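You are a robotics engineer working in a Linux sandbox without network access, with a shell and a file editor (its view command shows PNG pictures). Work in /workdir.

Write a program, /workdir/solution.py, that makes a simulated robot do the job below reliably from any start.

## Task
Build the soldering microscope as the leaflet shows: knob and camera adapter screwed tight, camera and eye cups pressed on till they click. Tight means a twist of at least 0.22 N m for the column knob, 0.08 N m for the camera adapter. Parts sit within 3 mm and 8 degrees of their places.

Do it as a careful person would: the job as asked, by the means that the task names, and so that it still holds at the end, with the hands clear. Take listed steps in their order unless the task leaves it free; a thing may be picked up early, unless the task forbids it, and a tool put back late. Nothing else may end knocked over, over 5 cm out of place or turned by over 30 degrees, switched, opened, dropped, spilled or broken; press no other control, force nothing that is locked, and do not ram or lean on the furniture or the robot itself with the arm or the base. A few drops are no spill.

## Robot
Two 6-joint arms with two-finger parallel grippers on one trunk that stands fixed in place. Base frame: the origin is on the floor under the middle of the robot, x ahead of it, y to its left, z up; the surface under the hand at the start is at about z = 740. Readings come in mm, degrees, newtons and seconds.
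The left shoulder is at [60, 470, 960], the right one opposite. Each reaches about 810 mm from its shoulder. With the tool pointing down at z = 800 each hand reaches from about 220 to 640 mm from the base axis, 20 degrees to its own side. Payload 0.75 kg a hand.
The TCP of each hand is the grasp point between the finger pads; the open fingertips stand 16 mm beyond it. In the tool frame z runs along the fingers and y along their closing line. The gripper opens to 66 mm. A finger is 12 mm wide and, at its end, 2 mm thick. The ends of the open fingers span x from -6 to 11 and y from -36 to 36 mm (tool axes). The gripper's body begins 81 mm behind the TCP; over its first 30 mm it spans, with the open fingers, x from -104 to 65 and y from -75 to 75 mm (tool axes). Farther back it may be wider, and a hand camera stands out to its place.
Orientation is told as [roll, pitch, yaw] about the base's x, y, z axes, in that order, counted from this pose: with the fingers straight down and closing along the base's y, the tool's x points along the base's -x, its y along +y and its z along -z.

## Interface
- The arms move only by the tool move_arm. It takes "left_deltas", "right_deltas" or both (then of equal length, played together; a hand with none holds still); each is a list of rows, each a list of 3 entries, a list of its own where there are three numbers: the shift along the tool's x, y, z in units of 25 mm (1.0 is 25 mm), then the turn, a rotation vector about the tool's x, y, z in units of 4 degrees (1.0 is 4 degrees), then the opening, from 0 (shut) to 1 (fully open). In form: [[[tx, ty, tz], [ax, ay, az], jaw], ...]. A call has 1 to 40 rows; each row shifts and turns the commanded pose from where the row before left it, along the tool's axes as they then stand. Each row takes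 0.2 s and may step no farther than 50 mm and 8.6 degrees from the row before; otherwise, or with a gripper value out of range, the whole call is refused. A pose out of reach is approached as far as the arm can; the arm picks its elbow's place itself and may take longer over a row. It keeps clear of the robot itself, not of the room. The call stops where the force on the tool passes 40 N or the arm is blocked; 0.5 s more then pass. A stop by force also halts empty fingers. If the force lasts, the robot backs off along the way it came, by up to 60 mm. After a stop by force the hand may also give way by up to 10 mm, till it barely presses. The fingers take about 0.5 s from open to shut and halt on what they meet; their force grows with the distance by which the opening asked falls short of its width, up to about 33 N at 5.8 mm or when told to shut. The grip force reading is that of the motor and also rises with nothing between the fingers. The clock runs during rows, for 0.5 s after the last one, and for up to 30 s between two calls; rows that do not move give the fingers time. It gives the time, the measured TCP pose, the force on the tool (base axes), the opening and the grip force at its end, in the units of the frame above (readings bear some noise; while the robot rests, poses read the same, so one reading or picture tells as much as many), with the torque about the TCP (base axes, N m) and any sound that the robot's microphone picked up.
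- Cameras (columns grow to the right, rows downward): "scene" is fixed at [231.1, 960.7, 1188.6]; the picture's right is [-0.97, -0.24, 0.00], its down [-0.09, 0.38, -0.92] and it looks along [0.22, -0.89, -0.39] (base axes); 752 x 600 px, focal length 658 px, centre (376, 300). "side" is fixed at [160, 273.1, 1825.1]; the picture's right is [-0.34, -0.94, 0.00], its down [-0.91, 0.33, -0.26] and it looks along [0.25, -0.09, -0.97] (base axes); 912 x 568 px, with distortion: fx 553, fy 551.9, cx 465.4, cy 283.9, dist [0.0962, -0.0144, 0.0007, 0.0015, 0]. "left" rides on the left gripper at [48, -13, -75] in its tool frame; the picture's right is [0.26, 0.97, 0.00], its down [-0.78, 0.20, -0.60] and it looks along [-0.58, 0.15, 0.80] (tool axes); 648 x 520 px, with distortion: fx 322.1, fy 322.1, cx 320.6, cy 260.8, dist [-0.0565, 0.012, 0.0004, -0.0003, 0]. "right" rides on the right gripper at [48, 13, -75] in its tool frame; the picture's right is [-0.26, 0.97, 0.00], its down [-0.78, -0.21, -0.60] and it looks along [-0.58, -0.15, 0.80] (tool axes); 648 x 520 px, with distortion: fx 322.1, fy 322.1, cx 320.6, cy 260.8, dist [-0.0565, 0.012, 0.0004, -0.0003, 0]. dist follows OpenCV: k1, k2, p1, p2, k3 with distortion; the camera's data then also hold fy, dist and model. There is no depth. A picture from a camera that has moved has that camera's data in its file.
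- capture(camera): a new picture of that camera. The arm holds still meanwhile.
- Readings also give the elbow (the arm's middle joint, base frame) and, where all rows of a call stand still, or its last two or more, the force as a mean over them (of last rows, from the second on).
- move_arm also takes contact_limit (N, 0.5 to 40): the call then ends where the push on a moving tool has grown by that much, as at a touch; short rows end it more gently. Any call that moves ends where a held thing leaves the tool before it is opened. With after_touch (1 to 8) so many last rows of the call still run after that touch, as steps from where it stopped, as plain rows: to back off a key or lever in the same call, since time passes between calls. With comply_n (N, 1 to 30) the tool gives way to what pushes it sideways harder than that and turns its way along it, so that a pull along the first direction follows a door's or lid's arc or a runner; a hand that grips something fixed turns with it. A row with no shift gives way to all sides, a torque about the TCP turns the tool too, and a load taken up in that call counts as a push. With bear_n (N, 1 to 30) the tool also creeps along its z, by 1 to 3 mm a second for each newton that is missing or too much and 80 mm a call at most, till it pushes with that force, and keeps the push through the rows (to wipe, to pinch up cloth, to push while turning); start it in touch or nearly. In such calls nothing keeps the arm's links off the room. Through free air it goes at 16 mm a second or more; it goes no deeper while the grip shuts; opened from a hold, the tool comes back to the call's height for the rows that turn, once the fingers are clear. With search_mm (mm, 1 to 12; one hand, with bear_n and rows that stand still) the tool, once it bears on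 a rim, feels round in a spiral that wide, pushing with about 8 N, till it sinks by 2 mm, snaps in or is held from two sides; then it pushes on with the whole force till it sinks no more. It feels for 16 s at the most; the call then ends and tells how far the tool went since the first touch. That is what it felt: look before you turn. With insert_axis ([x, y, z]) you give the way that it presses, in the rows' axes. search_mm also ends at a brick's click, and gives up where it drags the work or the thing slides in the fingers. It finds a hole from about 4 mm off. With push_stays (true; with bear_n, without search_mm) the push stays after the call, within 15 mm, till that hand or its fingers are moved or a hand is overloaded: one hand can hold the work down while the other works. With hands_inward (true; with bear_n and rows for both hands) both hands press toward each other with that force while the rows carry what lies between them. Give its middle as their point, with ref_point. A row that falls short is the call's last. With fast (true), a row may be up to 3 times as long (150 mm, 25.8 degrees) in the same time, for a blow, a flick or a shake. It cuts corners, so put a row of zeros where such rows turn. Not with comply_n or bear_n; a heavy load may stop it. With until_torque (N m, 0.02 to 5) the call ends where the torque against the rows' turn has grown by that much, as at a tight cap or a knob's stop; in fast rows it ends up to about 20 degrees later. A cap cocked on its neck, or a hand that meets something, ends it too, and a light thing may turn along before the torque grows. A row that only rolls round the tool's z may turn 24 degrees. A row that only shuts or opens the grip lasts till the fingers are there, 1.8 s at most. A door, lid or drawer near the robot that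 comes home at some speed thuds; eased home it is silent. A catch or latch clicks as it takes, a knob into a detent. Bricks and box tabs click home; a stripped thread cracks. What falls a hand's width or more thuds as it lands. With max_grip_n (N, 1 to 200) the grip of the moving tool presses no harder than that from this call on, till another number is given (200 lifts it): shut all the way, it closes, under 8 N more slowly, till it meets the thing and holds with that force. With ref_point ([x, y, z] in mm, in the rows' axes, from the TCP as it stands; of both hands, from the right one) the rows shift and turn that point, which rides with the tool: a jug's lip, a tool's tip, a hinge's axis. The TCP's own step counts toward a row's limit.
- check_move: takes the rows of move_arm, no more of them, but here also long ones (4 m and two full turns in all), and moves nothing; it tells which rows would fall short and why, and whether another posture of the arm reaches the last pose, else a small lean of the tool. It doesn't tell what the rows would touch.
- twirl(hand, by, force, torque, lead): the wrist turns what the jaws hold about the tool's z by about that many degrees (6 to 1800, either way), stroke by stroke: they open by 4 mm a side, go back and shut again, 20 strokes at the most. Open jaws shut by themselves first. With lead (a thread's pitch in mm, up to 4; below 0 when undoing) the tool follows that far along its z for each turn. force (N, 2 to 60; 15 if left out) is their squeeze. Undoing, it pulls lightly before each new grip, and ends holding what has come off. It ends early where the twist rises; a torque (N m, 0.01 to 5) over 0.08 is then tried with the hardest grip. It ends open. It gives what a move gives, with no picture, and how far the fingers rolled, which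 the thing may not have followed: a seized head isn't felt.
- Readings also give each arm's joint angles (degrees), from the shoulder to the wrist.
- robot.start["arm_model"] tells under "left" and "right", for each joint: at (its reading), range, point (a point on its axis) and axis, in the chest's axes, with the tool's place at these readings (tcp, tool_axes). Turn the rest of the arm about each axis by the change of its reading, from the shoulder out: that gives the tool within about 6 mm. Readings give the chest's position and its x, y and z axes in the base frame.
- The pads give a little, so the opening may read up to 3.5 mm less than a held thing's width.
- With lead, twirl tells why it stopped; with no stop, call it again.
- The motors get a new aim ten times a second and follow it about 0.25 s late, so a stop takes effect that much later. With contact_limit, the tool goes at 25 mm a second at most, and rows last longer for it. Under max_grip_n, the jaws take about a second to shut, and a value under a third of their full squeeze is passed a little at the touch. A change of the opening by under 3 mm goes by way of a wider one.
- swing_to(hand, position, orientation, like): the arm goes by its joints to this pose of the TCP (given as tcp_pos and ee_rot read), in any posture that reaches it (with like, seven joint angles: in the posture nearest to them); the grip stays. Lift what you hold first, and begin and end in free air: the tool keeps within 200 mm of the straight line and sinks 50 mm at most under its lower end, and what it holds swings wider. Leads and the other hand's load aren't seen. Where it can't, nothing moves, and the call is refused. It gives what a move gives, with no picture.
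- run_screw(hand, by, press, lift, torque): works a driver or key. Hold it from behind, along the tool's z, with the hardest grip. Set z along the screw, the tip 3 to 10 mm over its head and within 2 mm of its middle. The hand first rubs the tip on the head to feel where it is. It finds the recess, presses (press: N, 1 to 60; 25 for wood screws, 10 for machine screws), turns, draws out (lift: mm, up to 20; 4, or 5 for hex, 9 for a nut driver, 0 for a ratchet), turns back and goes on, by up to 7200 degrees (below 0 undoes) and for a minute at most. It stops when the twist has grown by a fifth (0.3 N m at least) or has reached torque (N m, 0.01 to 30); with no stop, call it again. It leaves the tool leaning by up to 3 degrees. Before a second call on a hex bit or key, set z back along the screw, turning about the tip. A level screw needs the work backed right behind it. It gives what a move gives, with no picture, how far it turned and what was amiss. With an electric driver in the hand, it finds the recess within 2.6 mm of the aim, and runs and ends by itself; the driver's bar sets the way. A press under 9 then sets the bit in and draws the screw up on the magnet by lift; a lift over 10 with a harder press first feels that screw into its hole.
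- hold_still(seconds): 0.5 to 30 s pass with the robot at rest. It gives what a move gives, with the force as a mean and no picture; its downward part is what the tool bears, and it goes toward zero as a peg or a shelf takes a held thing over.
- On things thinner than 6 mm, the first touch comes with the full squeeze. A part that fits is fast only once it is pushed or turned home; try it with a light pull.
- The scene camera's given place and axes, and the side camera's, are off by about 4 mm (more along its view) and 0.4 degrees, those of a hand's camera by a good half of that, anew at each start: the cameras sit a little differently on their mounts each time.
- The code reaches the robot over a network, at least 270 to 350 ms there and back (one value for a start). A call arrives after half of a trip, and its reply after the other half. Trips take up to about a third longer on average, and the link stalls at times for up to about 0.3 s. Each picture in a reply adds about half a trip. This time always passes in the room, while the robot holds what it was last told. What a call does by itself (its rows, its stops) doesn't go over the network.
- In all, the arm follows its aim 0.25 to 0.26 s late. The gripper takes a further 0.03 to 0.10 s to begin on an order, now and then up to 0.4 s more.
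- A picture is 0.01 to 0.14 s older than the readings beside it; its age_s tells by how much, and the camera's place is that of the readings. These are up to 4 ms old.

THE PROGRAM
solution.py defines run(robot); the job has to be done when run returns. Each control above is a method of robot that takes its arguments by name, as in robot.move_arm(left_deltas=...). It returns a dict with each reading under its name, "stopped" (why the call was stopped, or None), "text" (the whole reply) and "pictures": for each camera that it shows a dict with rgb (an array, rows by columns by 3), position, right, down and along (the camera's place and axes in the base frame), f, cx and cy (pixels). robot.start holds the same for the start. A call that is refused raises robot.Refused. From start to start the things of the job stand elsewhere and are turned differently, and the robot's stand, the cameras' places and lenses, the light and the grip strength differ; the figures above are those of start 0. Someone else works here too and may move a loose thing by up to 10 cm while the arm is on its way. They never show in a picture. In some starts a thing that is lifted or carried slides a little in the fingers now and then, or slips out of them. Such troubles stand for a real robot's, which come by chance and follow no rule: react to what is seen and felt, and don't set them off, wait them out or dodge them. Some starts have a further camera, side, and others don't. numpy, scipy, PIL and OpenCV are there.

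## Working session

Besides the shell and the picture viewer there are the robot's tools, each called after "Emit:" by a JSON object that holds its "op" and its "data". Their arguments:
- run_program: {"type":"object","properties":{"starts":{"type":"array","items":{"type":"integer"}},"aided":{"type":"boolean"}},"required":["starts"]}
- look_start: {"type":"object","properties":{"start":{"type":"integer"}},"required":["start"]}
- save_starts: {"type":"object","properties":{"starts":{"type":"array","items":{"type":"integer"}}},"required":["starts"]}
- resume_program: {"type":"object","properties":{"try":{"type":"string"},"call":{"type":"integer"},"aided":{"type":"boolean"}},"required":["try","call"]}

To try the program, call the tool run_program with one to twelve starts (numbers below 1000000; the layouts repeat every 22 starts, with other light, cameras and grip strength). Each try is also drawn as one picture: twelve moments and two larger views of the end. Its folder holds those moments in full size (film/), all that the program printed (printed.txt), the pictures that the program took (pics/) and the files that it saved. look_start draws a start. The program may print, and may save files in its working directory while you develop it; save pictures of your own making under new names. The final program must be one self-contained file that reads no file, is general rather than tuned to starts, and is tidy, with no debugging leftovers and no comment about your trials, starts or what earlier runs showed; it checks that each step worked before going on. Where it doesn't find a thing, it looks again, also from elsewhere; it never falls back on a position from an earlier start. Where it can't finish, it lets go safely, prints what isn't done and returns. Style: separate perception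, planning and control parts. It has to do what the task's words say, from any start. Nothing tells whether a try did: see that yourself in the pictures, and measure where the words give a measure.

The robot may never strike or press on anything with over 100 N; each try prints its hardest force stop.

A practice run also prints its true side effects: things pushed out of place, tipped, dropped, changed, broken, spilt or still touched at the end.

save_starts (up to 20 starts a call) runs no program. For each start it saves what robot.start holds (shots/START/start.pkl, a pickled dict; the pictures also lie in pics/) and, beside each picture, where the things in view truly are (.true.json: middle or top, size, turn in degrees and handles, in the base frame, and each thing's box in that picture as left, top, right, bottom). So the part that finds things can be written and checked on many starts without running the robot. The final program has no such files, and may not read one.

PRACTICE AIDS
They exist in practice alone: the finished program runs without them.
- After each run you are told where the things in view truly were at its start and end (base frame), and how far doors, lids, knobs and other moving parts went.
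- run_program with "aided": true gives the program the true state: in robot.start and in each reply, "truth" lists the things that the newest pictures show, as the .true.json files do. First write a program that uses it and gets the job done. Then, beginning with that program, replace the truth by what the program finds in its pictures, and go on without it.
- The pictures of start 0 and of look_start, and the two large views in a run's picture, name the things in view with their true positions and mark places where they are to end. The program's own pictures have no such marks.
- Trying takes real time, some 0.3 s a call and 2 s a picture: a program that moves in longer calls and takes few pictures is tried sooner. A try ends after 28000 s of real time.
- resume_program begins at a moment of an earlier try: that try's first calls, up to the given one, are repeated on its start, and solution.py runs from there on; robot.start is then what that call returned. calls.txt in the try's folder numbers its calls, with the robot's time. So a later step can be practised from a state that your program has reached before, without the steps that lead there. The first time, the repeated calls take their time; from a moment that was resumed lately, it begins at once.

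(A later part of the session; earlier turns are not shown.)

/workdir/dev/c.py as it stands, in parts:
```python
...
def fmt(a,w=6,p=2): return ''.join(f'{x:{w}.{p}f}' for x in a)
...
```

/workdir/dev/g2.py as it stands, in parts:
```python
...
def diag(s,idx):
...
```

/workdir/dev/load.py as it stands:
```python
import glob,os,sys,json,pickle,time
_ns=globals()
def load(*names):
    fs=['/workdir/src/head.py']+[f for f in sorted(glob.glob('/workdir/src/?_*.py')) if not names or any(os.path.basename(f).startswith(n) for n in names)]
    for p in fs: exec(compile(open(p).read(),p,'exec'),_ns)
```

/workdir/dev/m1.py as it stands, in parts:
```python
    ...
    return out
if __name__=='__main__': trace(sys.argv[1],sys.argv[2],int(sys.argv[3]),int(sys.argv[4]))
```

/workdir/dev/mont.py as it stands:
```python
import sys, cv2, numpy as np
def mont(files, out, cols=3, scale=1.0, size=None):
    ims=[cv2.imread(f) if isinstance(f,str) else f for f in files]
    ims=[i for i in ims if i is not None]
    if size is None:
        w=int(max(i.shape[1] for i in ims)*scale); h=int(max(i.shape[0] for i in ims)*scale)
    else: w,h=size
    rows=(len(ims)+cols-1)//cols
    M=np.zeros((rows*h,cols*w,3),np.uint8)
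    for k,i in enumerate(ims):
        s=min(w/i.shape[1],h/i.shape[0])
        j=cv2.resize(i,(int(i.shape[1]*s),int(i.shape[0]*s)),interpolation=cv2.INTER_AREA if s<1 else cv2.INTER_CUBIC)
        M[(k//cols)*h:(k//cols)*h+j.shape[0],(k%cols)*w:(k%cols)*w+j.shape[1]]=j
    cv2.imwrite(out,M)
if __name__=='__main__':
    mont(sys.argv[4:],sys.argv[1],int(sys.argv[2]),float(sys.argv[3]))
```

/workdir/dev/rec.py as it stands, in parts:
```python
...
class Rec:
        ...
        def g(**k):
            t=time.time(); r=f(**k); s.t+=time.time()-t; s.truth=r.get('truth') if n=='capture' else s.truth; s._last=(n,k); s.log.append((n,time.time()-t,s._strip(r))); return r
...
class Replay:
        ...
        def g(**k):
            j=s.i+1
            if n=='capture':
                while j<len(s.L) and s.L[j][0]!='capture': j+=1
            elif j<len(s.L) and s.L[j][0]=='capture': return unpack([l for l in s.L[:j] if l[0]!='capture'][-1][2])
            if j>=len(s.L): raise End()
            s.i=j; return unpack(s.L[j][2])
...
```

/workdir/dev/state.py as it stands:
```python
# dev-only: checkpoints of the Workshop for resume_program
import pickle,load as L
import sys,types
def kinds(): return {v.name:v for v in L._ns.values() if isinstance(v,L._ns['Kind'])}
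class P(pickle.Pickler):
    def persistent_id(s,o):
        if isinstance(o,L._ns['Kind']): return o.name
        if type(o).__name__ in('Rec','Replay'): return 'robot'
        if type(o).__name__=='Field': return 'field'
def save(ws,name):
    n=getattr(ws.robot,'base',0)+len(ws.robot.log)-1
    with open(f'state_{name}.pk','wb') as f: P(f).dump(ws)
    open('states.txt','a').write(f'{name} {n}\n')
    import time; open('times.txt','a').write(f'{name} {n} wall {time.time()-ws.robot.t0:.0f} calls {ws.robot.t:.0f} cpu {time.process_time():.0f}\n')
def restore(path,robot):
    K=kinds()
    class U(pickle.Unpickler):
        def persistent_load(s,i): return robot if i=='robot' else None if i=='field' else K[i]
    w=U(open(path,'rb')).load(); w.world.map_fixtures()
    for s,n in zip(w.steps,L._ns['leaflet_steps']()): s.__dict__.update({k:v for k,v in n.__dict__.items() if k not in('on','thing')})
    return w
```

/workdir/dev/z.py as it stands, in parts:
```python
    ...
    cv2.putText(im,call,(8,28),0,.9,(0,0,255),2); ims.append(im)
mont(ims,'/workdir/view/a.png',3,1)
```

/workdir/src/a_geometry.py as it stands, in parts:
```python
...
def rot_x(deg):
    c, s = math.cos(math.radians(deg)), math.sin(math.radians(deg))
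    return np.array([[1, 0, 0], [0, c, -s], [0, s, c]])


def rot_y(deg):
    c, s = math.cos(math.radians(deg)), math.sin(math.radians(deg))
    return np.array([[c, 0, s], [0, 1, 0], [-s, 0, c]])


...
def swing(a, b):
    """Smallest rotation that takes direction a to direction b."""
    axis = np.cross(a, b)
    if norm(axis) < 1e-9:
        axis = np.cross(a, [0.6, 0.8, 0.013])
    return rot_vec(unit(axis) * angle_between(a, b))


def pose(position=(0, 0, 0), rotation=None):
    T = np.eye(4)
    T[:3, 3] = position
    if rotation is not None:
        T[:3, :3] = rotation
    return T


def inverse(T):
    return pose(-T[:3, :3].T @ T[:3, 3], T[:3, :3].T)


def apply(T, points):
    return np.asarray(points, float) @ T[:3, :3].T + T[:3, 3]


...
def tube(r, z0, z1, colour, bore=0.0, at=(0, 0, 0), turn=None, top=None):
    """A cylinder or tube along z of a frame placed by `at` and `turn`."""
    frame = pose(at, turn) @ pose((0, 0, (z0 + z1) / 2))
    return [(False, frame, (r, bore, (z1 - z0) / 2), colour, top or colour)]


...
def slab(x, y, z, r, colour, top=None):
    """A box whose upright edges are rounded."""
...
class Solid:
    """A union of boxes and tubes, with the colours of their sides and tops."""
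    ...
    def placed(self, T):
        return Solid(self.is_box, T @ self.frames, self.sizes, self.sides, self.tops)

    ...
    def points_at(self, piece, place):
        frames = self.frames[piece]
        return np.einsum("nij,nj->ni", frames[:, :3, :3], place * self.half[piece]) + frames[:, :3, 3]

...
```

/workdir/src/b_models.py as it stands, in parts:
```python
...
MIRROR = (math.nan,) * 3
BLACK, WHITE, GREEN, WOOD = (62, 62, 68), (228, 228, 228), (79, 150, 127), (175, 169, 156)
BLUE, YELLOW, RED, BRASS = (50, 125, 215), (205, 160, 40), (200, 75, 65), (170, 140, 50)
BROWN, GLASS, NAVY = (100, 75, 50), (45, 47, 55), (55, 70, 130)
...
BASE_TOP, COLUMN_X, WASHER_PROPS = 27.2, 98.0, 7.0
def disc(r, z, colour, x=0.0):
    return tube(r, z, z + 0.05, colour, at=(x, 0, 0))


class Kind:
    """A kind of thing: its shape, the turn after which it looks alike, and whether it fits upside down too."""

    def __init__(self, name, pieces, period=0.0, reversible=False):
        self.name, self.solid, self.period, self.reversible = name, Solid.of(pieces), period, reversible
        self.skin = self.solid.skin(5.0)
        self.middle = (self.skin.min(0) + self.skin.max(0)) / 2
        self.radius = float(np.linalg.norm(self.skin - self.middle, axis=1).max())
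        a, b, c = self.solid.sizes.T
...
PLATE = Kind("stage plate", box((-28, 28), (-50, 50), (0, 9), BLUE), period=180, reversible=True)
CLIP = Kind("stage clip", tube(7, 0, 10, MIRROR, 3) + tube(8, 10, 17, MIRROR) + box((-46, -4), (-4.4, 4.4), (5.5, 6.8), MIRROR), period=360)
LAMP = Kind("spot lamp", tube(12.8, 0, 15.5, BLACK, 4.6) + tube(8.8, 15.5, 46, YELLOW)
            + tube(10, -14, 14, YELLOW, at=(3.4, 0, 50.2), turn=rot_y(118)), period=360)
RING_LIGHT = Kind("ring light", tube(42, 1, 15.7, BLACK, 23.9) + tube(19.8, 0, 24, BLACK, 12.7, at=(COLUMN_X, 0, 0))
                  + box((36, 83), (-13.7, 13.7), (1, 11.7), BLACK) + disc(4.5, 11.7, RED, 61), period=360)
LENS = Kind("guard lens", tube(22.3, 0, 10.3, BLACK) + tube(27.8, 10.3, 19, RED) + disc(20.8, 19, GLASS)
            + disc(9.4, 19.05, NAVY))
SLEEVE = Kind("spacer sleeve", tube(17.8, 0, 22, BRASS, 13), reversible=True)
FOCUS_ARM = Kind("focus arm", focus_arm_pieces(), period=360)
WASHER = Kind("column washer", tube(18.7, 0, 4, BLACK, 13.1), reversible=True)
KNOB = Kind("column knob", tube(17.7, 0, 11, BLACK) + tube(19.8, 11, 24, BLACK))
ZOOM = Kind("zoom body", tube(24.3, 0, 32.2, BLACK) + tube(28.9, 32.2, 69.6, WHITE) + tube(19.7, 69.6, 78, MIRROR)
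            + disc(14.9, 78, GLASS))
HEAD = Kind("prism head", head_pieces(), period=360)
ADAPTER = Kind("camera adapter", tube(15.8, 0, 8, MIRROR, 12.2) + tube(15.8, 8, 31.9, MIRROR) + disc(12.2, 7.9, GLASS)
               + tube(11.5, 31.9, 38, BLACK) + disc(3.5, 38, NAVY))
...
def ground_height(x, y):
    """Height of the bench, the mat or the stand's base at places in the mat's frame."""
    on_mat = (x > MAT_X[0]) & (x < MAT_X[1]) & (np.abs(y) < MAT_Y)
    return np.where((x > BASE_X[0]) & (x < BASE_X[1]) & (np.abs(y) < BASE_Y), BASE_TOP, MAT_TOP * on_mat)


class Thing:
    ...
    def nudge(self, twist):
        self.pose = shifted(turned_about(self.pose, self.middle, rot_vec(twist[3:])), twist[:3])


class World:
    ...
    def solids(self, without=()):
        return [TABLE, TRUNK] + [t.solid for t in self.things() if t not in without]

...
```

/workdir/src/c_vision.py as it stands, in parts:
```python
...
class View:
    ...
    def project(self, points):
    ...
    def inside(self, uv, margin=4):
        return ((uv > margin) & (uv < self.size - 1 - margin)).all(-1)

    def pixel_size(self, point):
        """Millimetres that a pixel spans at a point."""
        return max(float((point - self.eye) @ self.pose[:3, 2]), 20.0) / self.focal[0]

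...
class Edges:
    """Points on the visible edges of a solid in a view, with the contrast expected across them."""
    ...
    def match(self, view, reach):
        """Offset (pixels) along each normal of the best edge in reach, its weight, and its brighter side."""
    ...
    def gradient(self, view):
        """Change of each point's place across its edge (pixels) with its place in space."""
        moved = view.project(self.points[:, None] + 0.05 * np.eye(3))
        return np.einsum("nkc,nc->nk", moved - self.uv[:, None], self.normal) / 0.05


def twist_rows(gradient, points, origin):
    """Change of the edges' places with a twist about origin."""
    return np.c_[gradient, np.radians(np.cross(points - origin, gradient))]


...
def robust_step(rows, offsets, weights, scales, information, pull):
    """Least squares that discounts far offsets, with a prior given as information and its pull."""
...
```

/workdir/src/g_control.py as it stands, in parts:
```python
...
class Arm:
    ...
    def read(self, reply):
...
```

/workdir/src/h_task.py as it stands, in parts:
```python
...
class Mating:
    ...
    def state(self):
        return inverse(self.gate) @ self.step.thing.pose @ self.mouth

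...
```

```bash
cd /workdir; cat runs/021_start13/times.txt runs/021_start0/times.txt; cat > dev/o2.py <<'E'
from c import *
# crops of one or more kinds with the model's edges
def crop(w,t,v,size=330,draw=True,g=.7):
    uv=v.project(apply(t.pose,t.kind.skin)); c=(uv.min(0)+uv.max(0))/2; h=np.ptp(uv,axis=0).max()*.6; z=size/2/h
    im=cv2.warpAffine((255*(v.image[...,::-1]/255)**g).astype('uint8'),np.array([[z,0,size/2-c[0]*z],[0,z,size/2-c[1]*z]]),(size,size),flags=cv2.INTER_CUBIC)
    if draw:
        for u in Edges(v,t.solid,w.world.solids([t]),5,200).uv: cv2.circle(im,tuple((((u-c)*z+size/2)*8).astype(int).tolist()),7,(255,0,255),-1,cv2.LINE_AA,3)
    cv2.putText(im,f'{v.pixel_size(t.middle)/z*size:.0f}mm',(3,13),0,.45,(0,0,255))
    return im
if __name__=='__main__':
    w=state.restore(f'/workdir/runs/021_start{sys.argv[1]}/state_end.pk',None); ims=[]
    for name in [a for a in sys.argv[2:] if a[0]!='-']:
        sh=[(w.world.parts[i],v) for i,v,_ in w.extra if name in w.world.parts[i].kind.name and (name!='camera' or w.world.parts[i].kind is CAMERA)]
        row=[crop(w,t,v,draw='-r' not in sys.argv) for t,v in sh[:1]+sh[1:][-4:]][:5]; ims+=row+[0*row[0]]*(5-len(row))
    mont(ims,'/workdir/view/a.png',5,1)
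E
python3 dev/o2.py 13 clip lamp plate sleeve
```

```text
stock 58 wall 161 calls 116 cpu 46
end 242 wall 716 calls 565 cpu 151
stock 58 wall 161 calls 113 cpu 50
end 241 wall 709 calls 553 cpu 157
```

View /workdir/view/a.png

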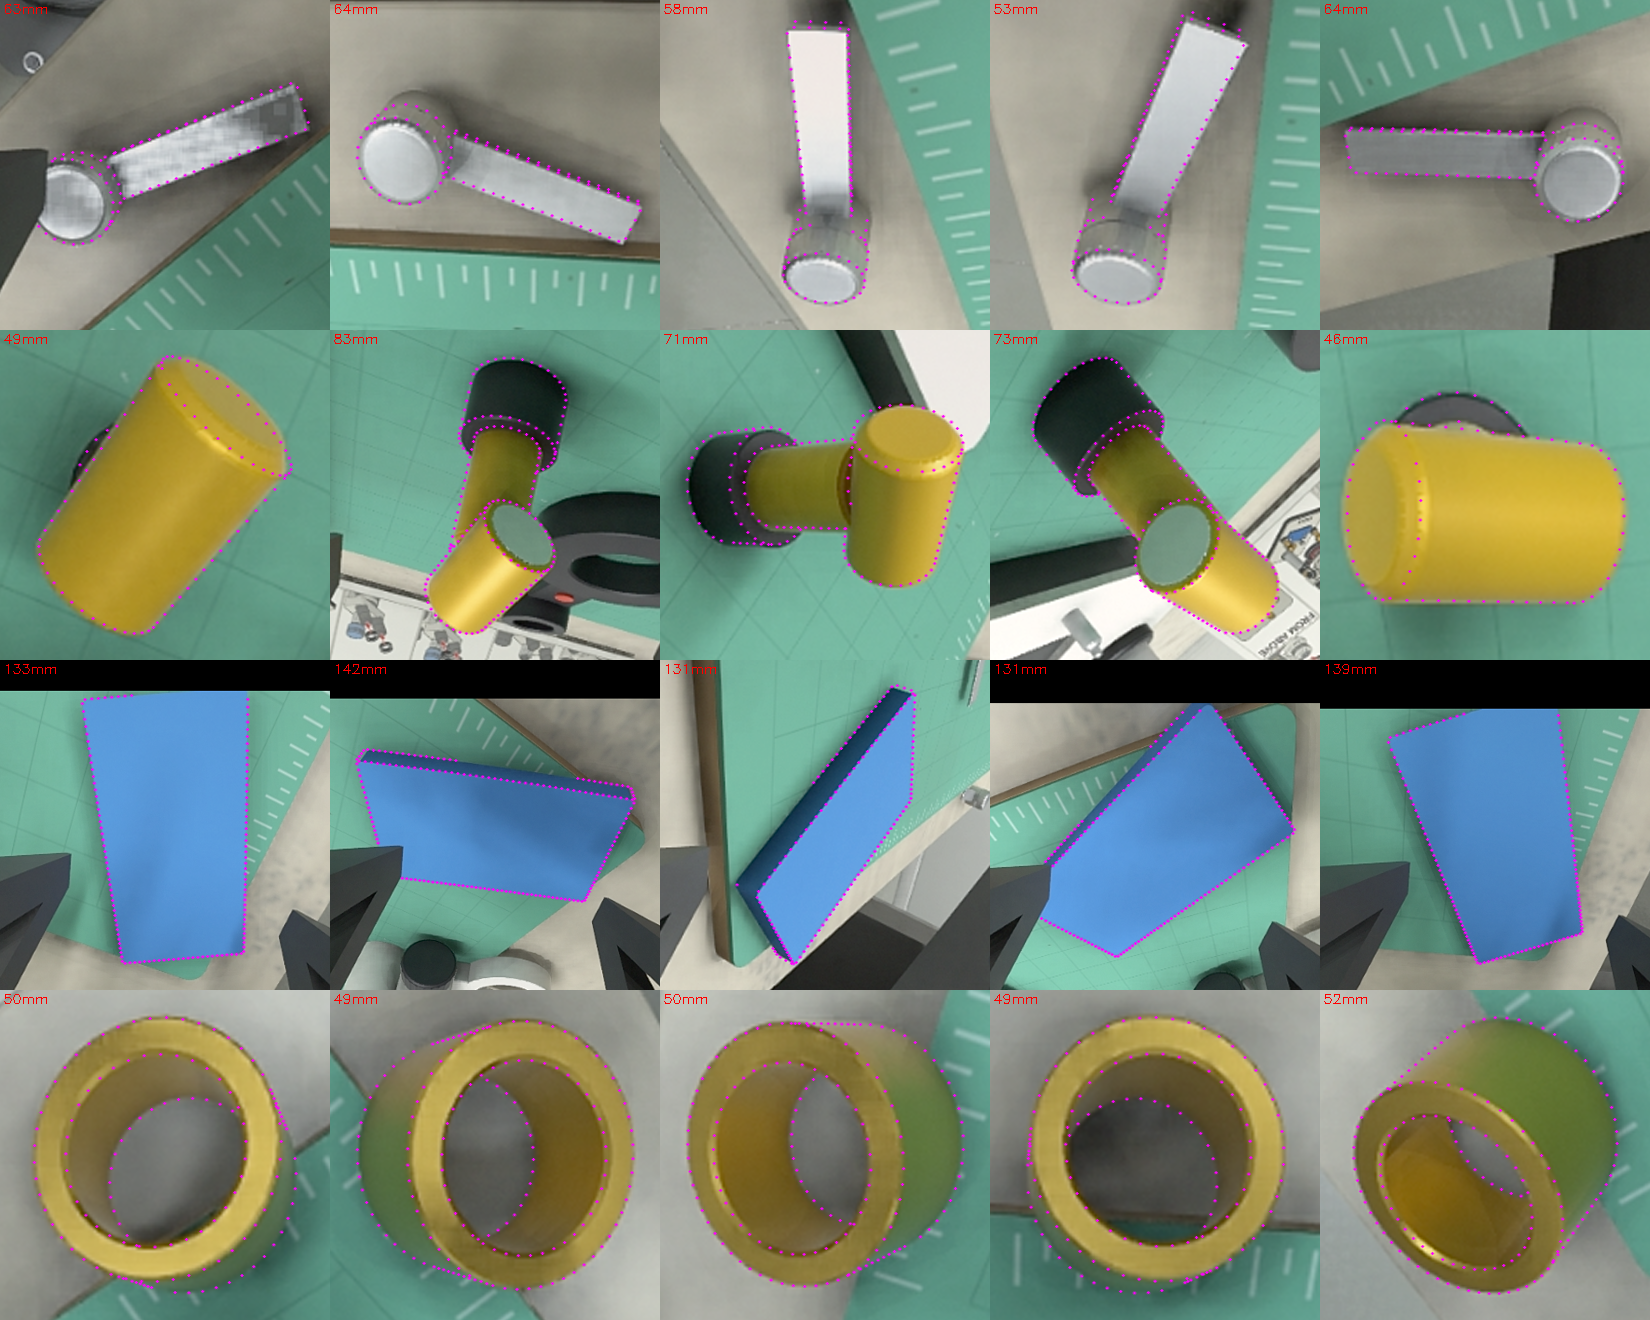

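```bash
cd /workdir; python3 dev/o2.py 13 "ring" "lens" "focus" "washer" "knob"; cp view/a.png view/b.png; python3 dev/o2.py 13 zoom head adapter camera eyepiece
```

```text
(no output)
```

View /workdir/view/b.png

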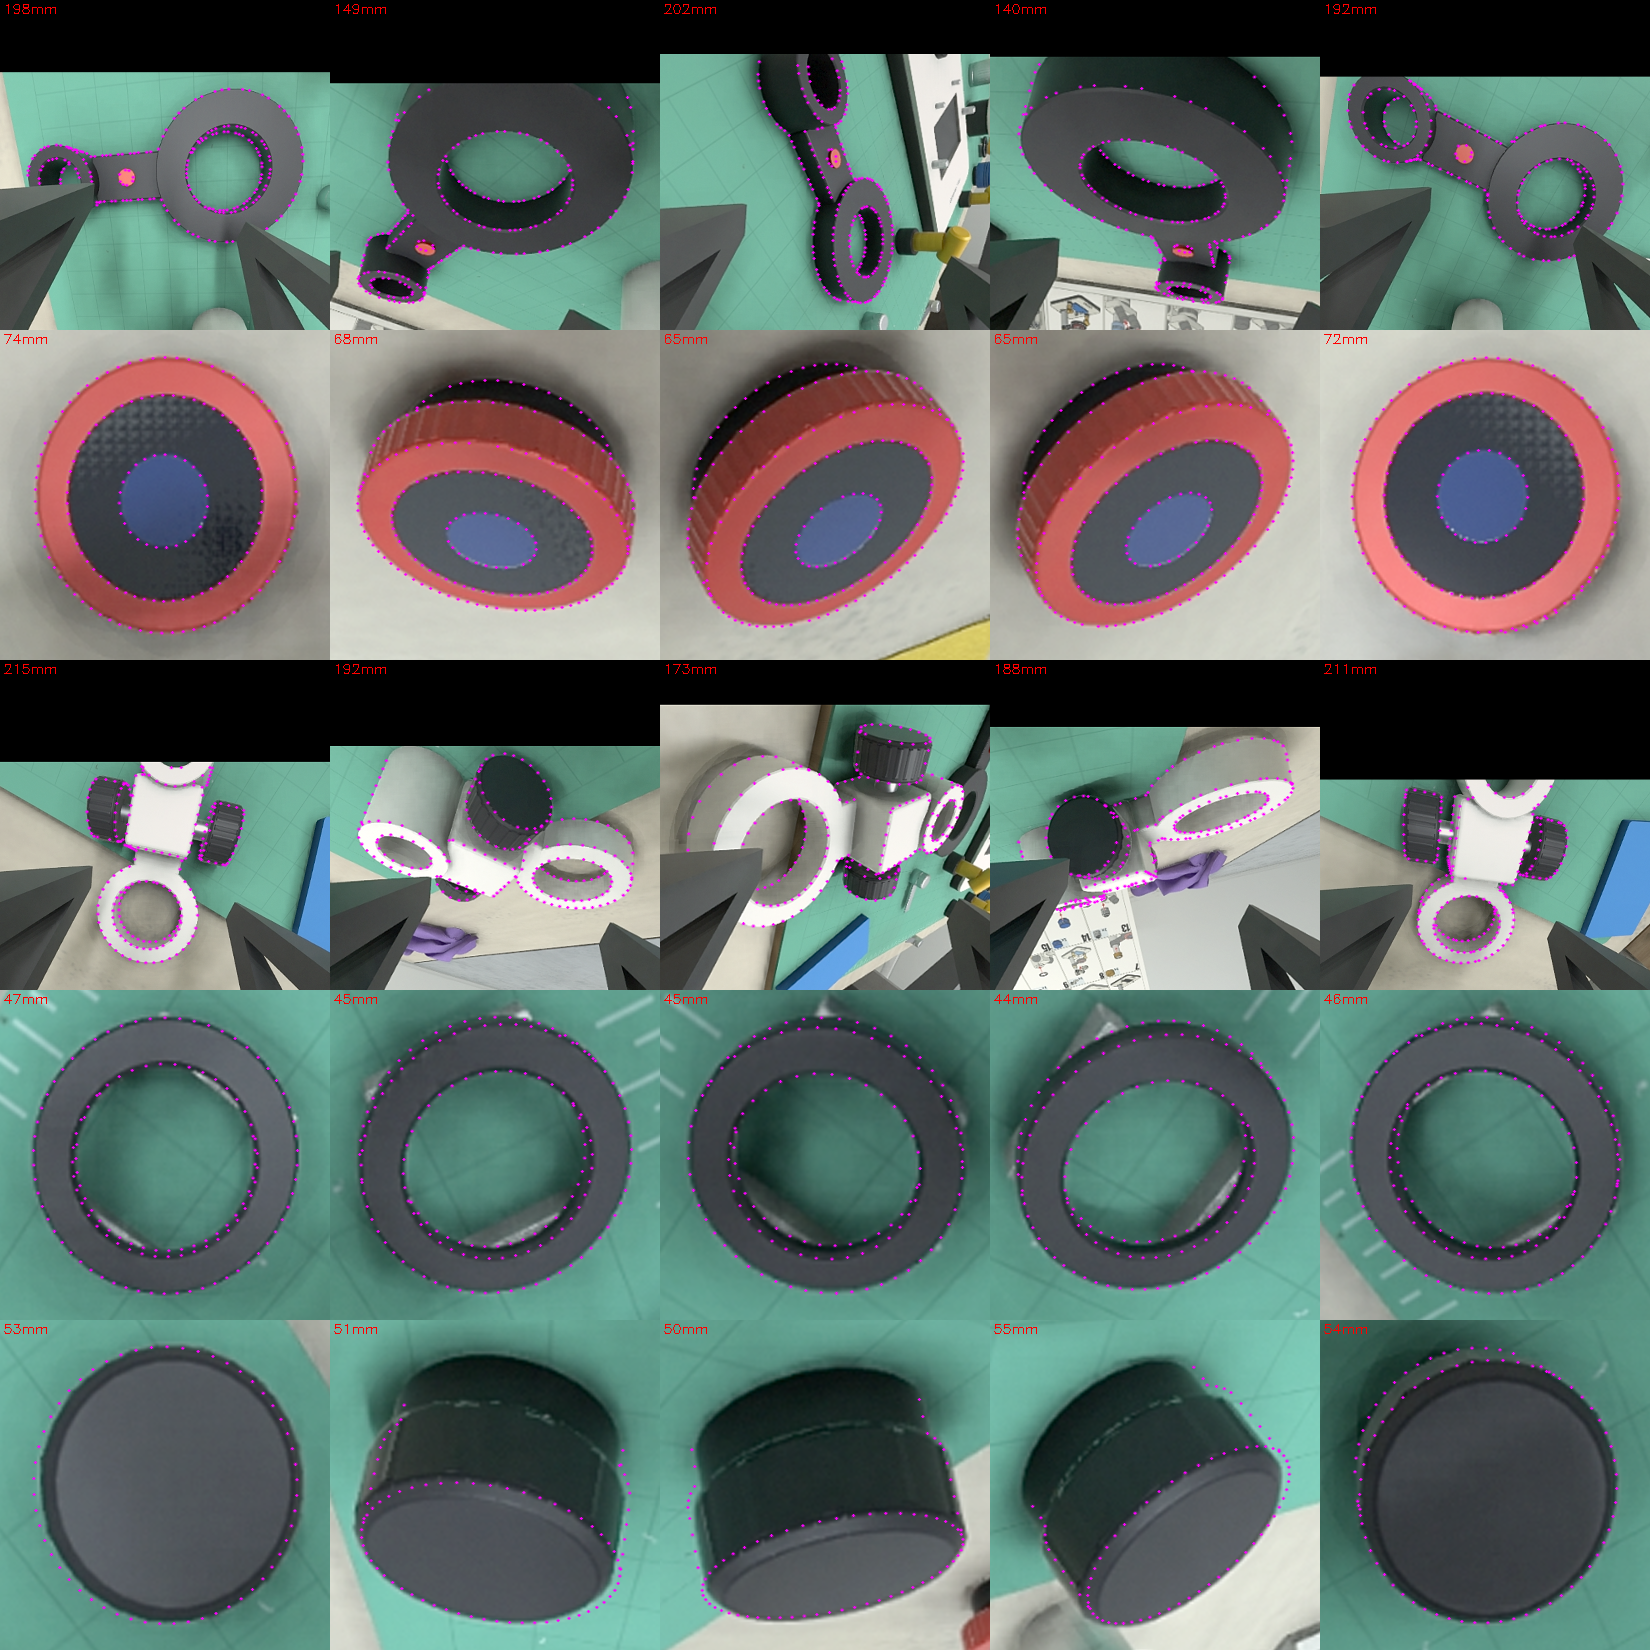

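View /workdir/view/a.png

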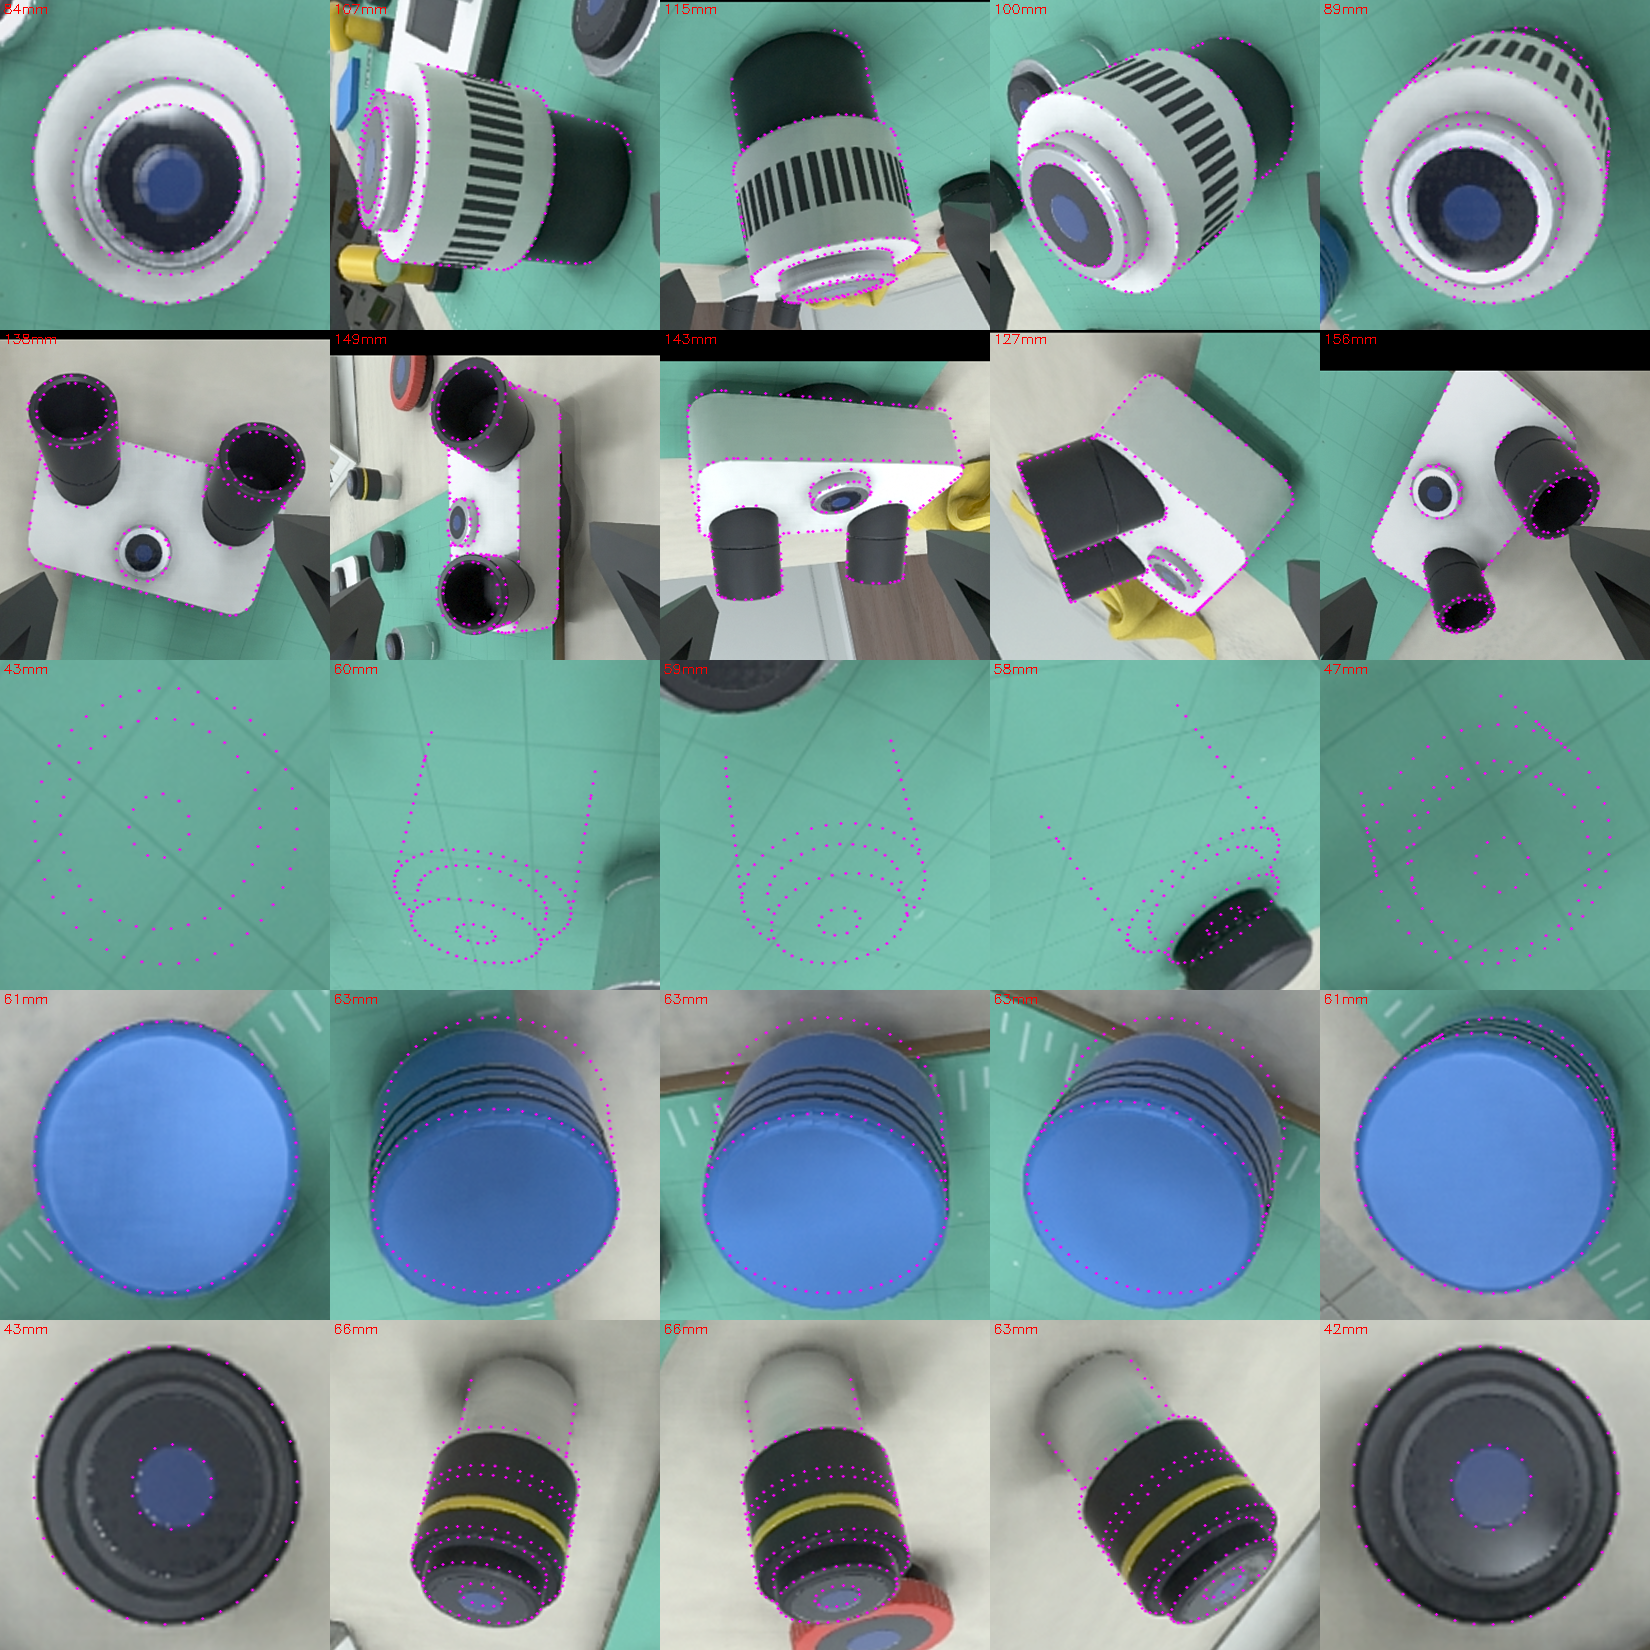

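```bash
cd /workdir; python3 - <<'E'
s=open('src/b_models.py').read()
s=s.replace('''class Kind:''','''def drum(r, z0, z1, colour, bevels=(0.0, 0.0), **place):
    """A cylinder whose lower and upper rim are bevelled."""
    pieces = tube(r, z0 + bevels[0], z1 - bevels[1], colour, **place)
    for bevel, span in zip(bevels, ((z0, z0 + bevels[0]), (z1 - bevels[1], z1))):
        pieces += tube(r - bevel, span[0] - 0.2 * (span[0] > z0), span[1] + 0.2 * (span[1] < z1), colour, **place) * (bevel > 0)
    return pieces


class Kind:''',1)
open('src/b_models.py','w').write(s)
E
cat > dev/ba2.py <<'E'
from c import *
from o2 import crop
def band(r,z0,z1,col): return tube(r+0.04,z0,z1,col,r-1)
M={
'stage clip':(dict(r0=7.9,z1=10,r1=8,z2=17,b=1,b0=.5,x0=-46,w=4.4,t0=5.6,t1=6.8),lambda p: tube(p.r0,0,p.z1,MIRROR,3)+drum(p.r1,p.z1,p.z2,MIRROR,(0,p.b))+box((p.x0,-4),(-p.w,p.w),(p.t0,p.t1),MIRROR)),
'spot lamp':(dict(r0=12.8,z0=15.5,r1=8.8,z1=42,r2=10,h0=-15,h1=14.5,x=3.4,z=50.2,a=118,b=1.2,b1=1.2,rl=8),lambda p: tube(p.r0,0,p.z0,BLACK,4.6)+tube(p.r1,p.z0,p.z1,YELLOW)+drum(p.r2,p.h0,p.h1,YELLOW,(p.b,p.b1),at=(p.x,0,p.z),turn=rot_y(p.a))+tube(p.rl,p.h1,p.h1+.05,MIRROR,at=(p.x,0,p.z),turn=rot_y(p.a))),
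'ring light':(dict(r=42,z0=1,z1=15.7,ri=23.9,rh=19.8,zh=24,rb=12.7,c=98,w=13.7,n0=1,n1=11.7,rd=4.5,xd=61),lambda p: tube(p.r,p.z0,p.z1,BLACK,p.ri)+tube(p.rh,0,p.zh,BLACK,p.rb,at=(p.c,0,0))+box((36,83),(-p.w,p.w),(p.n0,p.n1),BLACK)+disc(p.rd,p.n1,RED,p.xd)),
'guard lens':(dict(r0=22.3,z0=10.3,r1=27.8,z1=19,rg=20.8,rn=9.4,e=.1),lambda p: tube(p.r0,0,p.z0,BLACK)+tube(p.r1,p.z0,p.z1,RED)+disc(p.rg,p.z1+p.e,GLASS)+disc(p.rn,p.z1+p.e+.05,NAVY)),
'spacer sleeve':(dict(r=17.8,h=22,ri=13),lambda p: tube(p.r,0,p.h,BRASS,p.ri)),
'focus arm':(dict(r=36.9,z0=.9,z1=17.6,ri=25.3,rh=20.9,zh=44,rb=12.7,c=98,b0=44.2,b1=81.4,w=18.7,bz0=3,bz1=39,nw=15.9,n0=2,n1=17.2,rk=16.8,k0=27,k1=43.8,kx=63.2,kz=21.6,kb=1),lambda p: tube(p.r,p.z0,p.z1,WHITE,p.ri)+tube(p.rh,0,p.zh,WHITE,p.rb,at=(p.c,0,0))+box((p.b0,p.b1),(-p.w,p.w),(p.bz0,p.bz1),WHITE)+box((28,50),(-p.nw,p.nw),(p.n0,p.n1),WHITE)+sum((drum(p.rk,p.k0,p.k1,BLACK,(0,p.kb),at=(p.kx,0,p.kz),turn=rot_x(a)) for a in(90,-90)),[])),
'column washer':(dict(r=18.7,h=4,ri=13.1),lambda p: tube(p.r,0,p.h,BLACK,p.ri)),
'column knob':(dict(r0=17.7,z0=10,r1=19.9,z1=25,b=2),lambda p: tube(p.r0,0,p.z0,BLACK)+drum(p.r1,p.z0,p.z1,BLACK,(0,p.b))),
'zoom body':(dict(r0=24.3,z0=32.2,r1=28.9,z1=69.6,r2=19.7,z2=78.3,b=.8,rg=14.9,rn=6.5),lambda p: tube(p.r0,0,p.z0,BLACK)+tube(p.r1,p.z0,p.z1,WHITE)+drum(p.r2,p.z1,p.z2,MIRROR,(0,p.b))+disc(p.rg,p.z2,GLASS)+disc(p.rn,p.z2+.05,NAVY)),
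'prism head':(dict(x0=-31.8,x1=26.2,w=52,z0=8.9,z1=31.9,c=10.3,rf=24,rp=11.5,zp=36.8,xp=9.2,b=.8,rg=8,rt=14.8,lt=29.3,ri=11.7,xt=-19.5,yt=33,a=-30),lambda p: slab((p.x0,p.x1),(-p.w,p.w),(p.z0,p.z1),p.c,WHITE)+tube(p.rf,0,p.z0,BLACK)+drum(p.rp,p.z1,p.zp,MIRROR,(0,p.b),at=(p.xp,0,0))+disc(p.rg,p.zp,GLASS,p.xp)+sum((tube(p.rt,-8,p.lt,BLACK,p.ri,at=(p.xt,p.yt*s,p.z1),turn=rot_y(p.a)) for s in(1,-1)),[])),
'camera adapter':(dict(r=15.8,z1=31.9,r2=11.5,z2=38,rn=3.5,b=.8,b2=.6),lambda p: tube(p.r,0,8,MIRROR,12.2)+drum(p.r,8,p.z1,MIRROR,(0,p.b))+disc(12.2,7.9,GLASS)+drum(p.r2,p.z1,p.z2,BLACK,(0,p.b2))+disc(p.rn,p.z2,NAVY)),
'camera':(dict(r0=16.5,z0=7.7,r=21.9,z1=33.5,b=2,b0=1.5),lambda p: tube(p.r0,0,p.z0+.5,BLACK,12.2)+disc(12.2,7.6,BLACK)+drum(p.r,p.z0,p.z1,BLUE,(p.b0,p.b))),
'eyepiece':(dict(r0=11.3,z0=22.5,r1=15,z1=43.8,y0=36,y1=38,r2=11.7,z2=49,rn=4.4,b=.8,b1=.7),lambda p: tube(p.r0,0,p.z0,MIRROR)+drum(p.r1,p.z0,p.z1,BLACK,(0,p.b))+band(p.r1,p.y0,p.y1,YELLOW)+drum(p.r2,p.z1,p.z2,BLACK,(0,p.b1))+disc(p.rn,p.z2,NAVY)),
'eye cup':(dict(r=17,h=13,ri=12.2),lambda p: tube(p.r,0,p.h,BLACK,p.ri)),
}
import types
Ws=[state.restore(f'/workdir/runs/021_start{s}/state_end.pk',None) for s in(13,0)]
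def adjust(name):
    P,f=M[name]; P=dict(P); P0=dict(P); keys=list(P); mk=lambda P: Solid.of(f(types.SimpleNamespace(**P)))
    groups=[]
    for w in Ws:
        sh=[(w.world.parts[i],v) for i,v,_ in w.extra if w.world.parts[i].kind.name==name]
        if sh and not(name=='camera adapter' and w is Ws[0]): groups.append((w,sh[0][0],[v for _,v in sh]))
    kind=groups[0][1].kind; views=[v for g in groups for v in g[2]]; n=len(keys)+6*len(groups)+7*len(views)
    sig=[1.5]*len(keys)
    for w,t,_ in groups:
        lv=np.ptp(ground_height(*apply(inverse(w.world.mat.pose)@t.pose,t.kind.skin).T[:2]))==0
        if lv:
            T=inverse(w.world.mat.pose)@t.pose; T[:3,:3]=swing(T[:3,2],UP)@T[:3,:3]; T[2,3]=ground_height(*T[:2,3])+WASHER_PROPS*(kind is WASHER); t.pose=w.world.mat.pose@T
        sig+=[2,2,1 if kind is WASHER else .03,.05,.05,3] if lv else [3,3,3,5,5,5]
    sig+=[.7,.7,.7,.15,.15,.15,.2]*len(views); moved=np.zeros(n); info=np.diag(1/np.array(sig)**2)
    for reach in(6,5,4,3,2.5,2,2,2):
        kind.solid=mk(P); var=[mk({**P,k:P[k]+.02}) for k in keys]; B=[]; st=[]
        for gi,(w,t,vs) in enumerate(groups):
            for v in vs:
                o=len(keys)+6*len(groups)+7*views.index(v)
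                for th in(t,w.world.mat,w.world.stand):
                    if not v.inside(v.project(apply(th.pose,th.kind.skin))).any(): continue
                    e=Edges(v,th.solid,w.world.solids([th]),3,400 if th is t else 150)
                    if len(e)<8: continue
                    off,wt,br=e.match(v,reach); g=e.gradient(v); R=np.zeros((len(e),n)); R[:,o:o+6]=-twist_rows(g,e.points,v.eye); R[:,o+6]=-br
                    if th is t:
                        R[:,len(keys)+6*gi:][:,:6]=twist_rows(g,e.points,t.middle)
                        for k,S in enumerate(var): R[:,k]=((S.placed(t.pose).points_at(e.piece,e.place)-e.points)*g).sum(1)/.02
                        st.append(((np.abs(off)<1)&(wt>0)).mean())
                    B.append((R,off,wt*min(1,100/len(e))/.5**2))
        R,off,wt=(np.concatenate(c) for c in zip(*B)); step,tot=robust_step(R,off,wt,reach,info,-info@moved); moved+=step; moved[len(keys)+6*len(groups)+6::7]=0
        for k,d in zip(keys,step): P[k]+=d
        for k in keys:
            if k in('b','b0','b1','b2','kb') and name!='focus arm' or k=='kb': P[k]=max(P[k],.1)
        for gi,(w,t,vs) in enumerate(groups): t.nudge(step[len(keys)+6*gi:][:6])
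        for i,v in enumerate(views): v.nudge(step[len(keys)+6*len(groups)+7*i:][:6])
    sd=np.sqrt(np.diag(np.linalg.inv(tot))); kind.solid=mk(P)
    print(name,' '.join(f'{k}={P[k]:.2f}'+('?' if s>.3 else '') for k,s in zip(keys,sd)),'| support',fmt(st,5))
    row=[crop(w,t,v,280) for w,t,vs in groups for v in vs[1:5][:6//len(groups)]][:6]; return row+[0*row[0]]*(6-len(row))
mont(sum((adjust(n) for n in (sys.argv[1:] or M)),[]),'/workdir/view/a.png',6,1)
E
time python3 dev/ba2.py "stage clip" "spot lamp" "column knob" "camera adapter" camera eyepiece
```

```text
Traceback (most recent call last):
  File "/workdir/dev/ba2.py", line 60, in <module>
    mont(sum((adjust(n) for n in (sys.argv[1:] or M)),[]),'/workdir/view/a.png',6,1)
         ~~~^^^^^^^^^^^^^^^^^^^^^^^^^^^^^^^^^^^^^^^^^^^^^
  File "/workdir/dev/ba2.py", line 60, in <genexpr>
    mont(sum((adjust(n) for n in (sys.argv[1:] or M)),[]),'/workdir/view/a.png',6,1)
              ~~~~~~^^^
  File "/workdir/dev/ba2.py", line 37, in adjust
    kind.solid=mk(P); var=[mk({**P,k:P[k]+.02}) for k in keys]; B=[]; st=[]
               ~~^^^
  File "/workdir/dev/ba2.py", line 23, in <lambda>
    P,f=M[name]; P=dict(P); P0=dict(P); keys=list(P); mk=lambda P: Solid.of(f(types.SimpleNamespace(**P)))
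                                                                            ~^^^^^^^^^^^^^^^^^^^^^^^^^^^^
  File "/workdir/dev/ba2.py", line 5, in <lambda>
    'stage clip':(dict(r0=7.9,z1=10,r1=8,z2=17,b=1,b0=.5,x0=-46,w=4.4,t0=5.6,t1=6.8),lambda p: tube(p.r0,0,p.z1,MIRROR,3)+drum(p.r1,p.z1,p.z2,MIRROR,(0,p.b))+box((p.x0,-4),(-p.w,p.w),(p.t0,p.t1),MIRROR)),
                                                                                                                          ~~~~^^^^^^^^^^^^^^^^^^^^^^^^^^^^^^^
  File "/workdir/src/b_models.py", line 22, in drum
    pieces += tube(r - bevel, span[0] - 0.2 * (span[0] > z0), span[1] + 0.2 * (span[1] < z1), colour, **place) * (bevel > 0)
              ~~~~~~~~~~~~~~~~~~~~~~~~~~~~~~~~~~~~~~~~~~~~~~~~~~~~~~~~~~~~~~~~~~~~~~~~~~~~~~~~~~~~~~~~~~~~~~~~~^~~~~~~~~~~~~
TypeError: can't multiply sequence by non-int of type 'numpy.bool'

real	0m4.474s
user	0m3.711s
sys	0m0.594s
```

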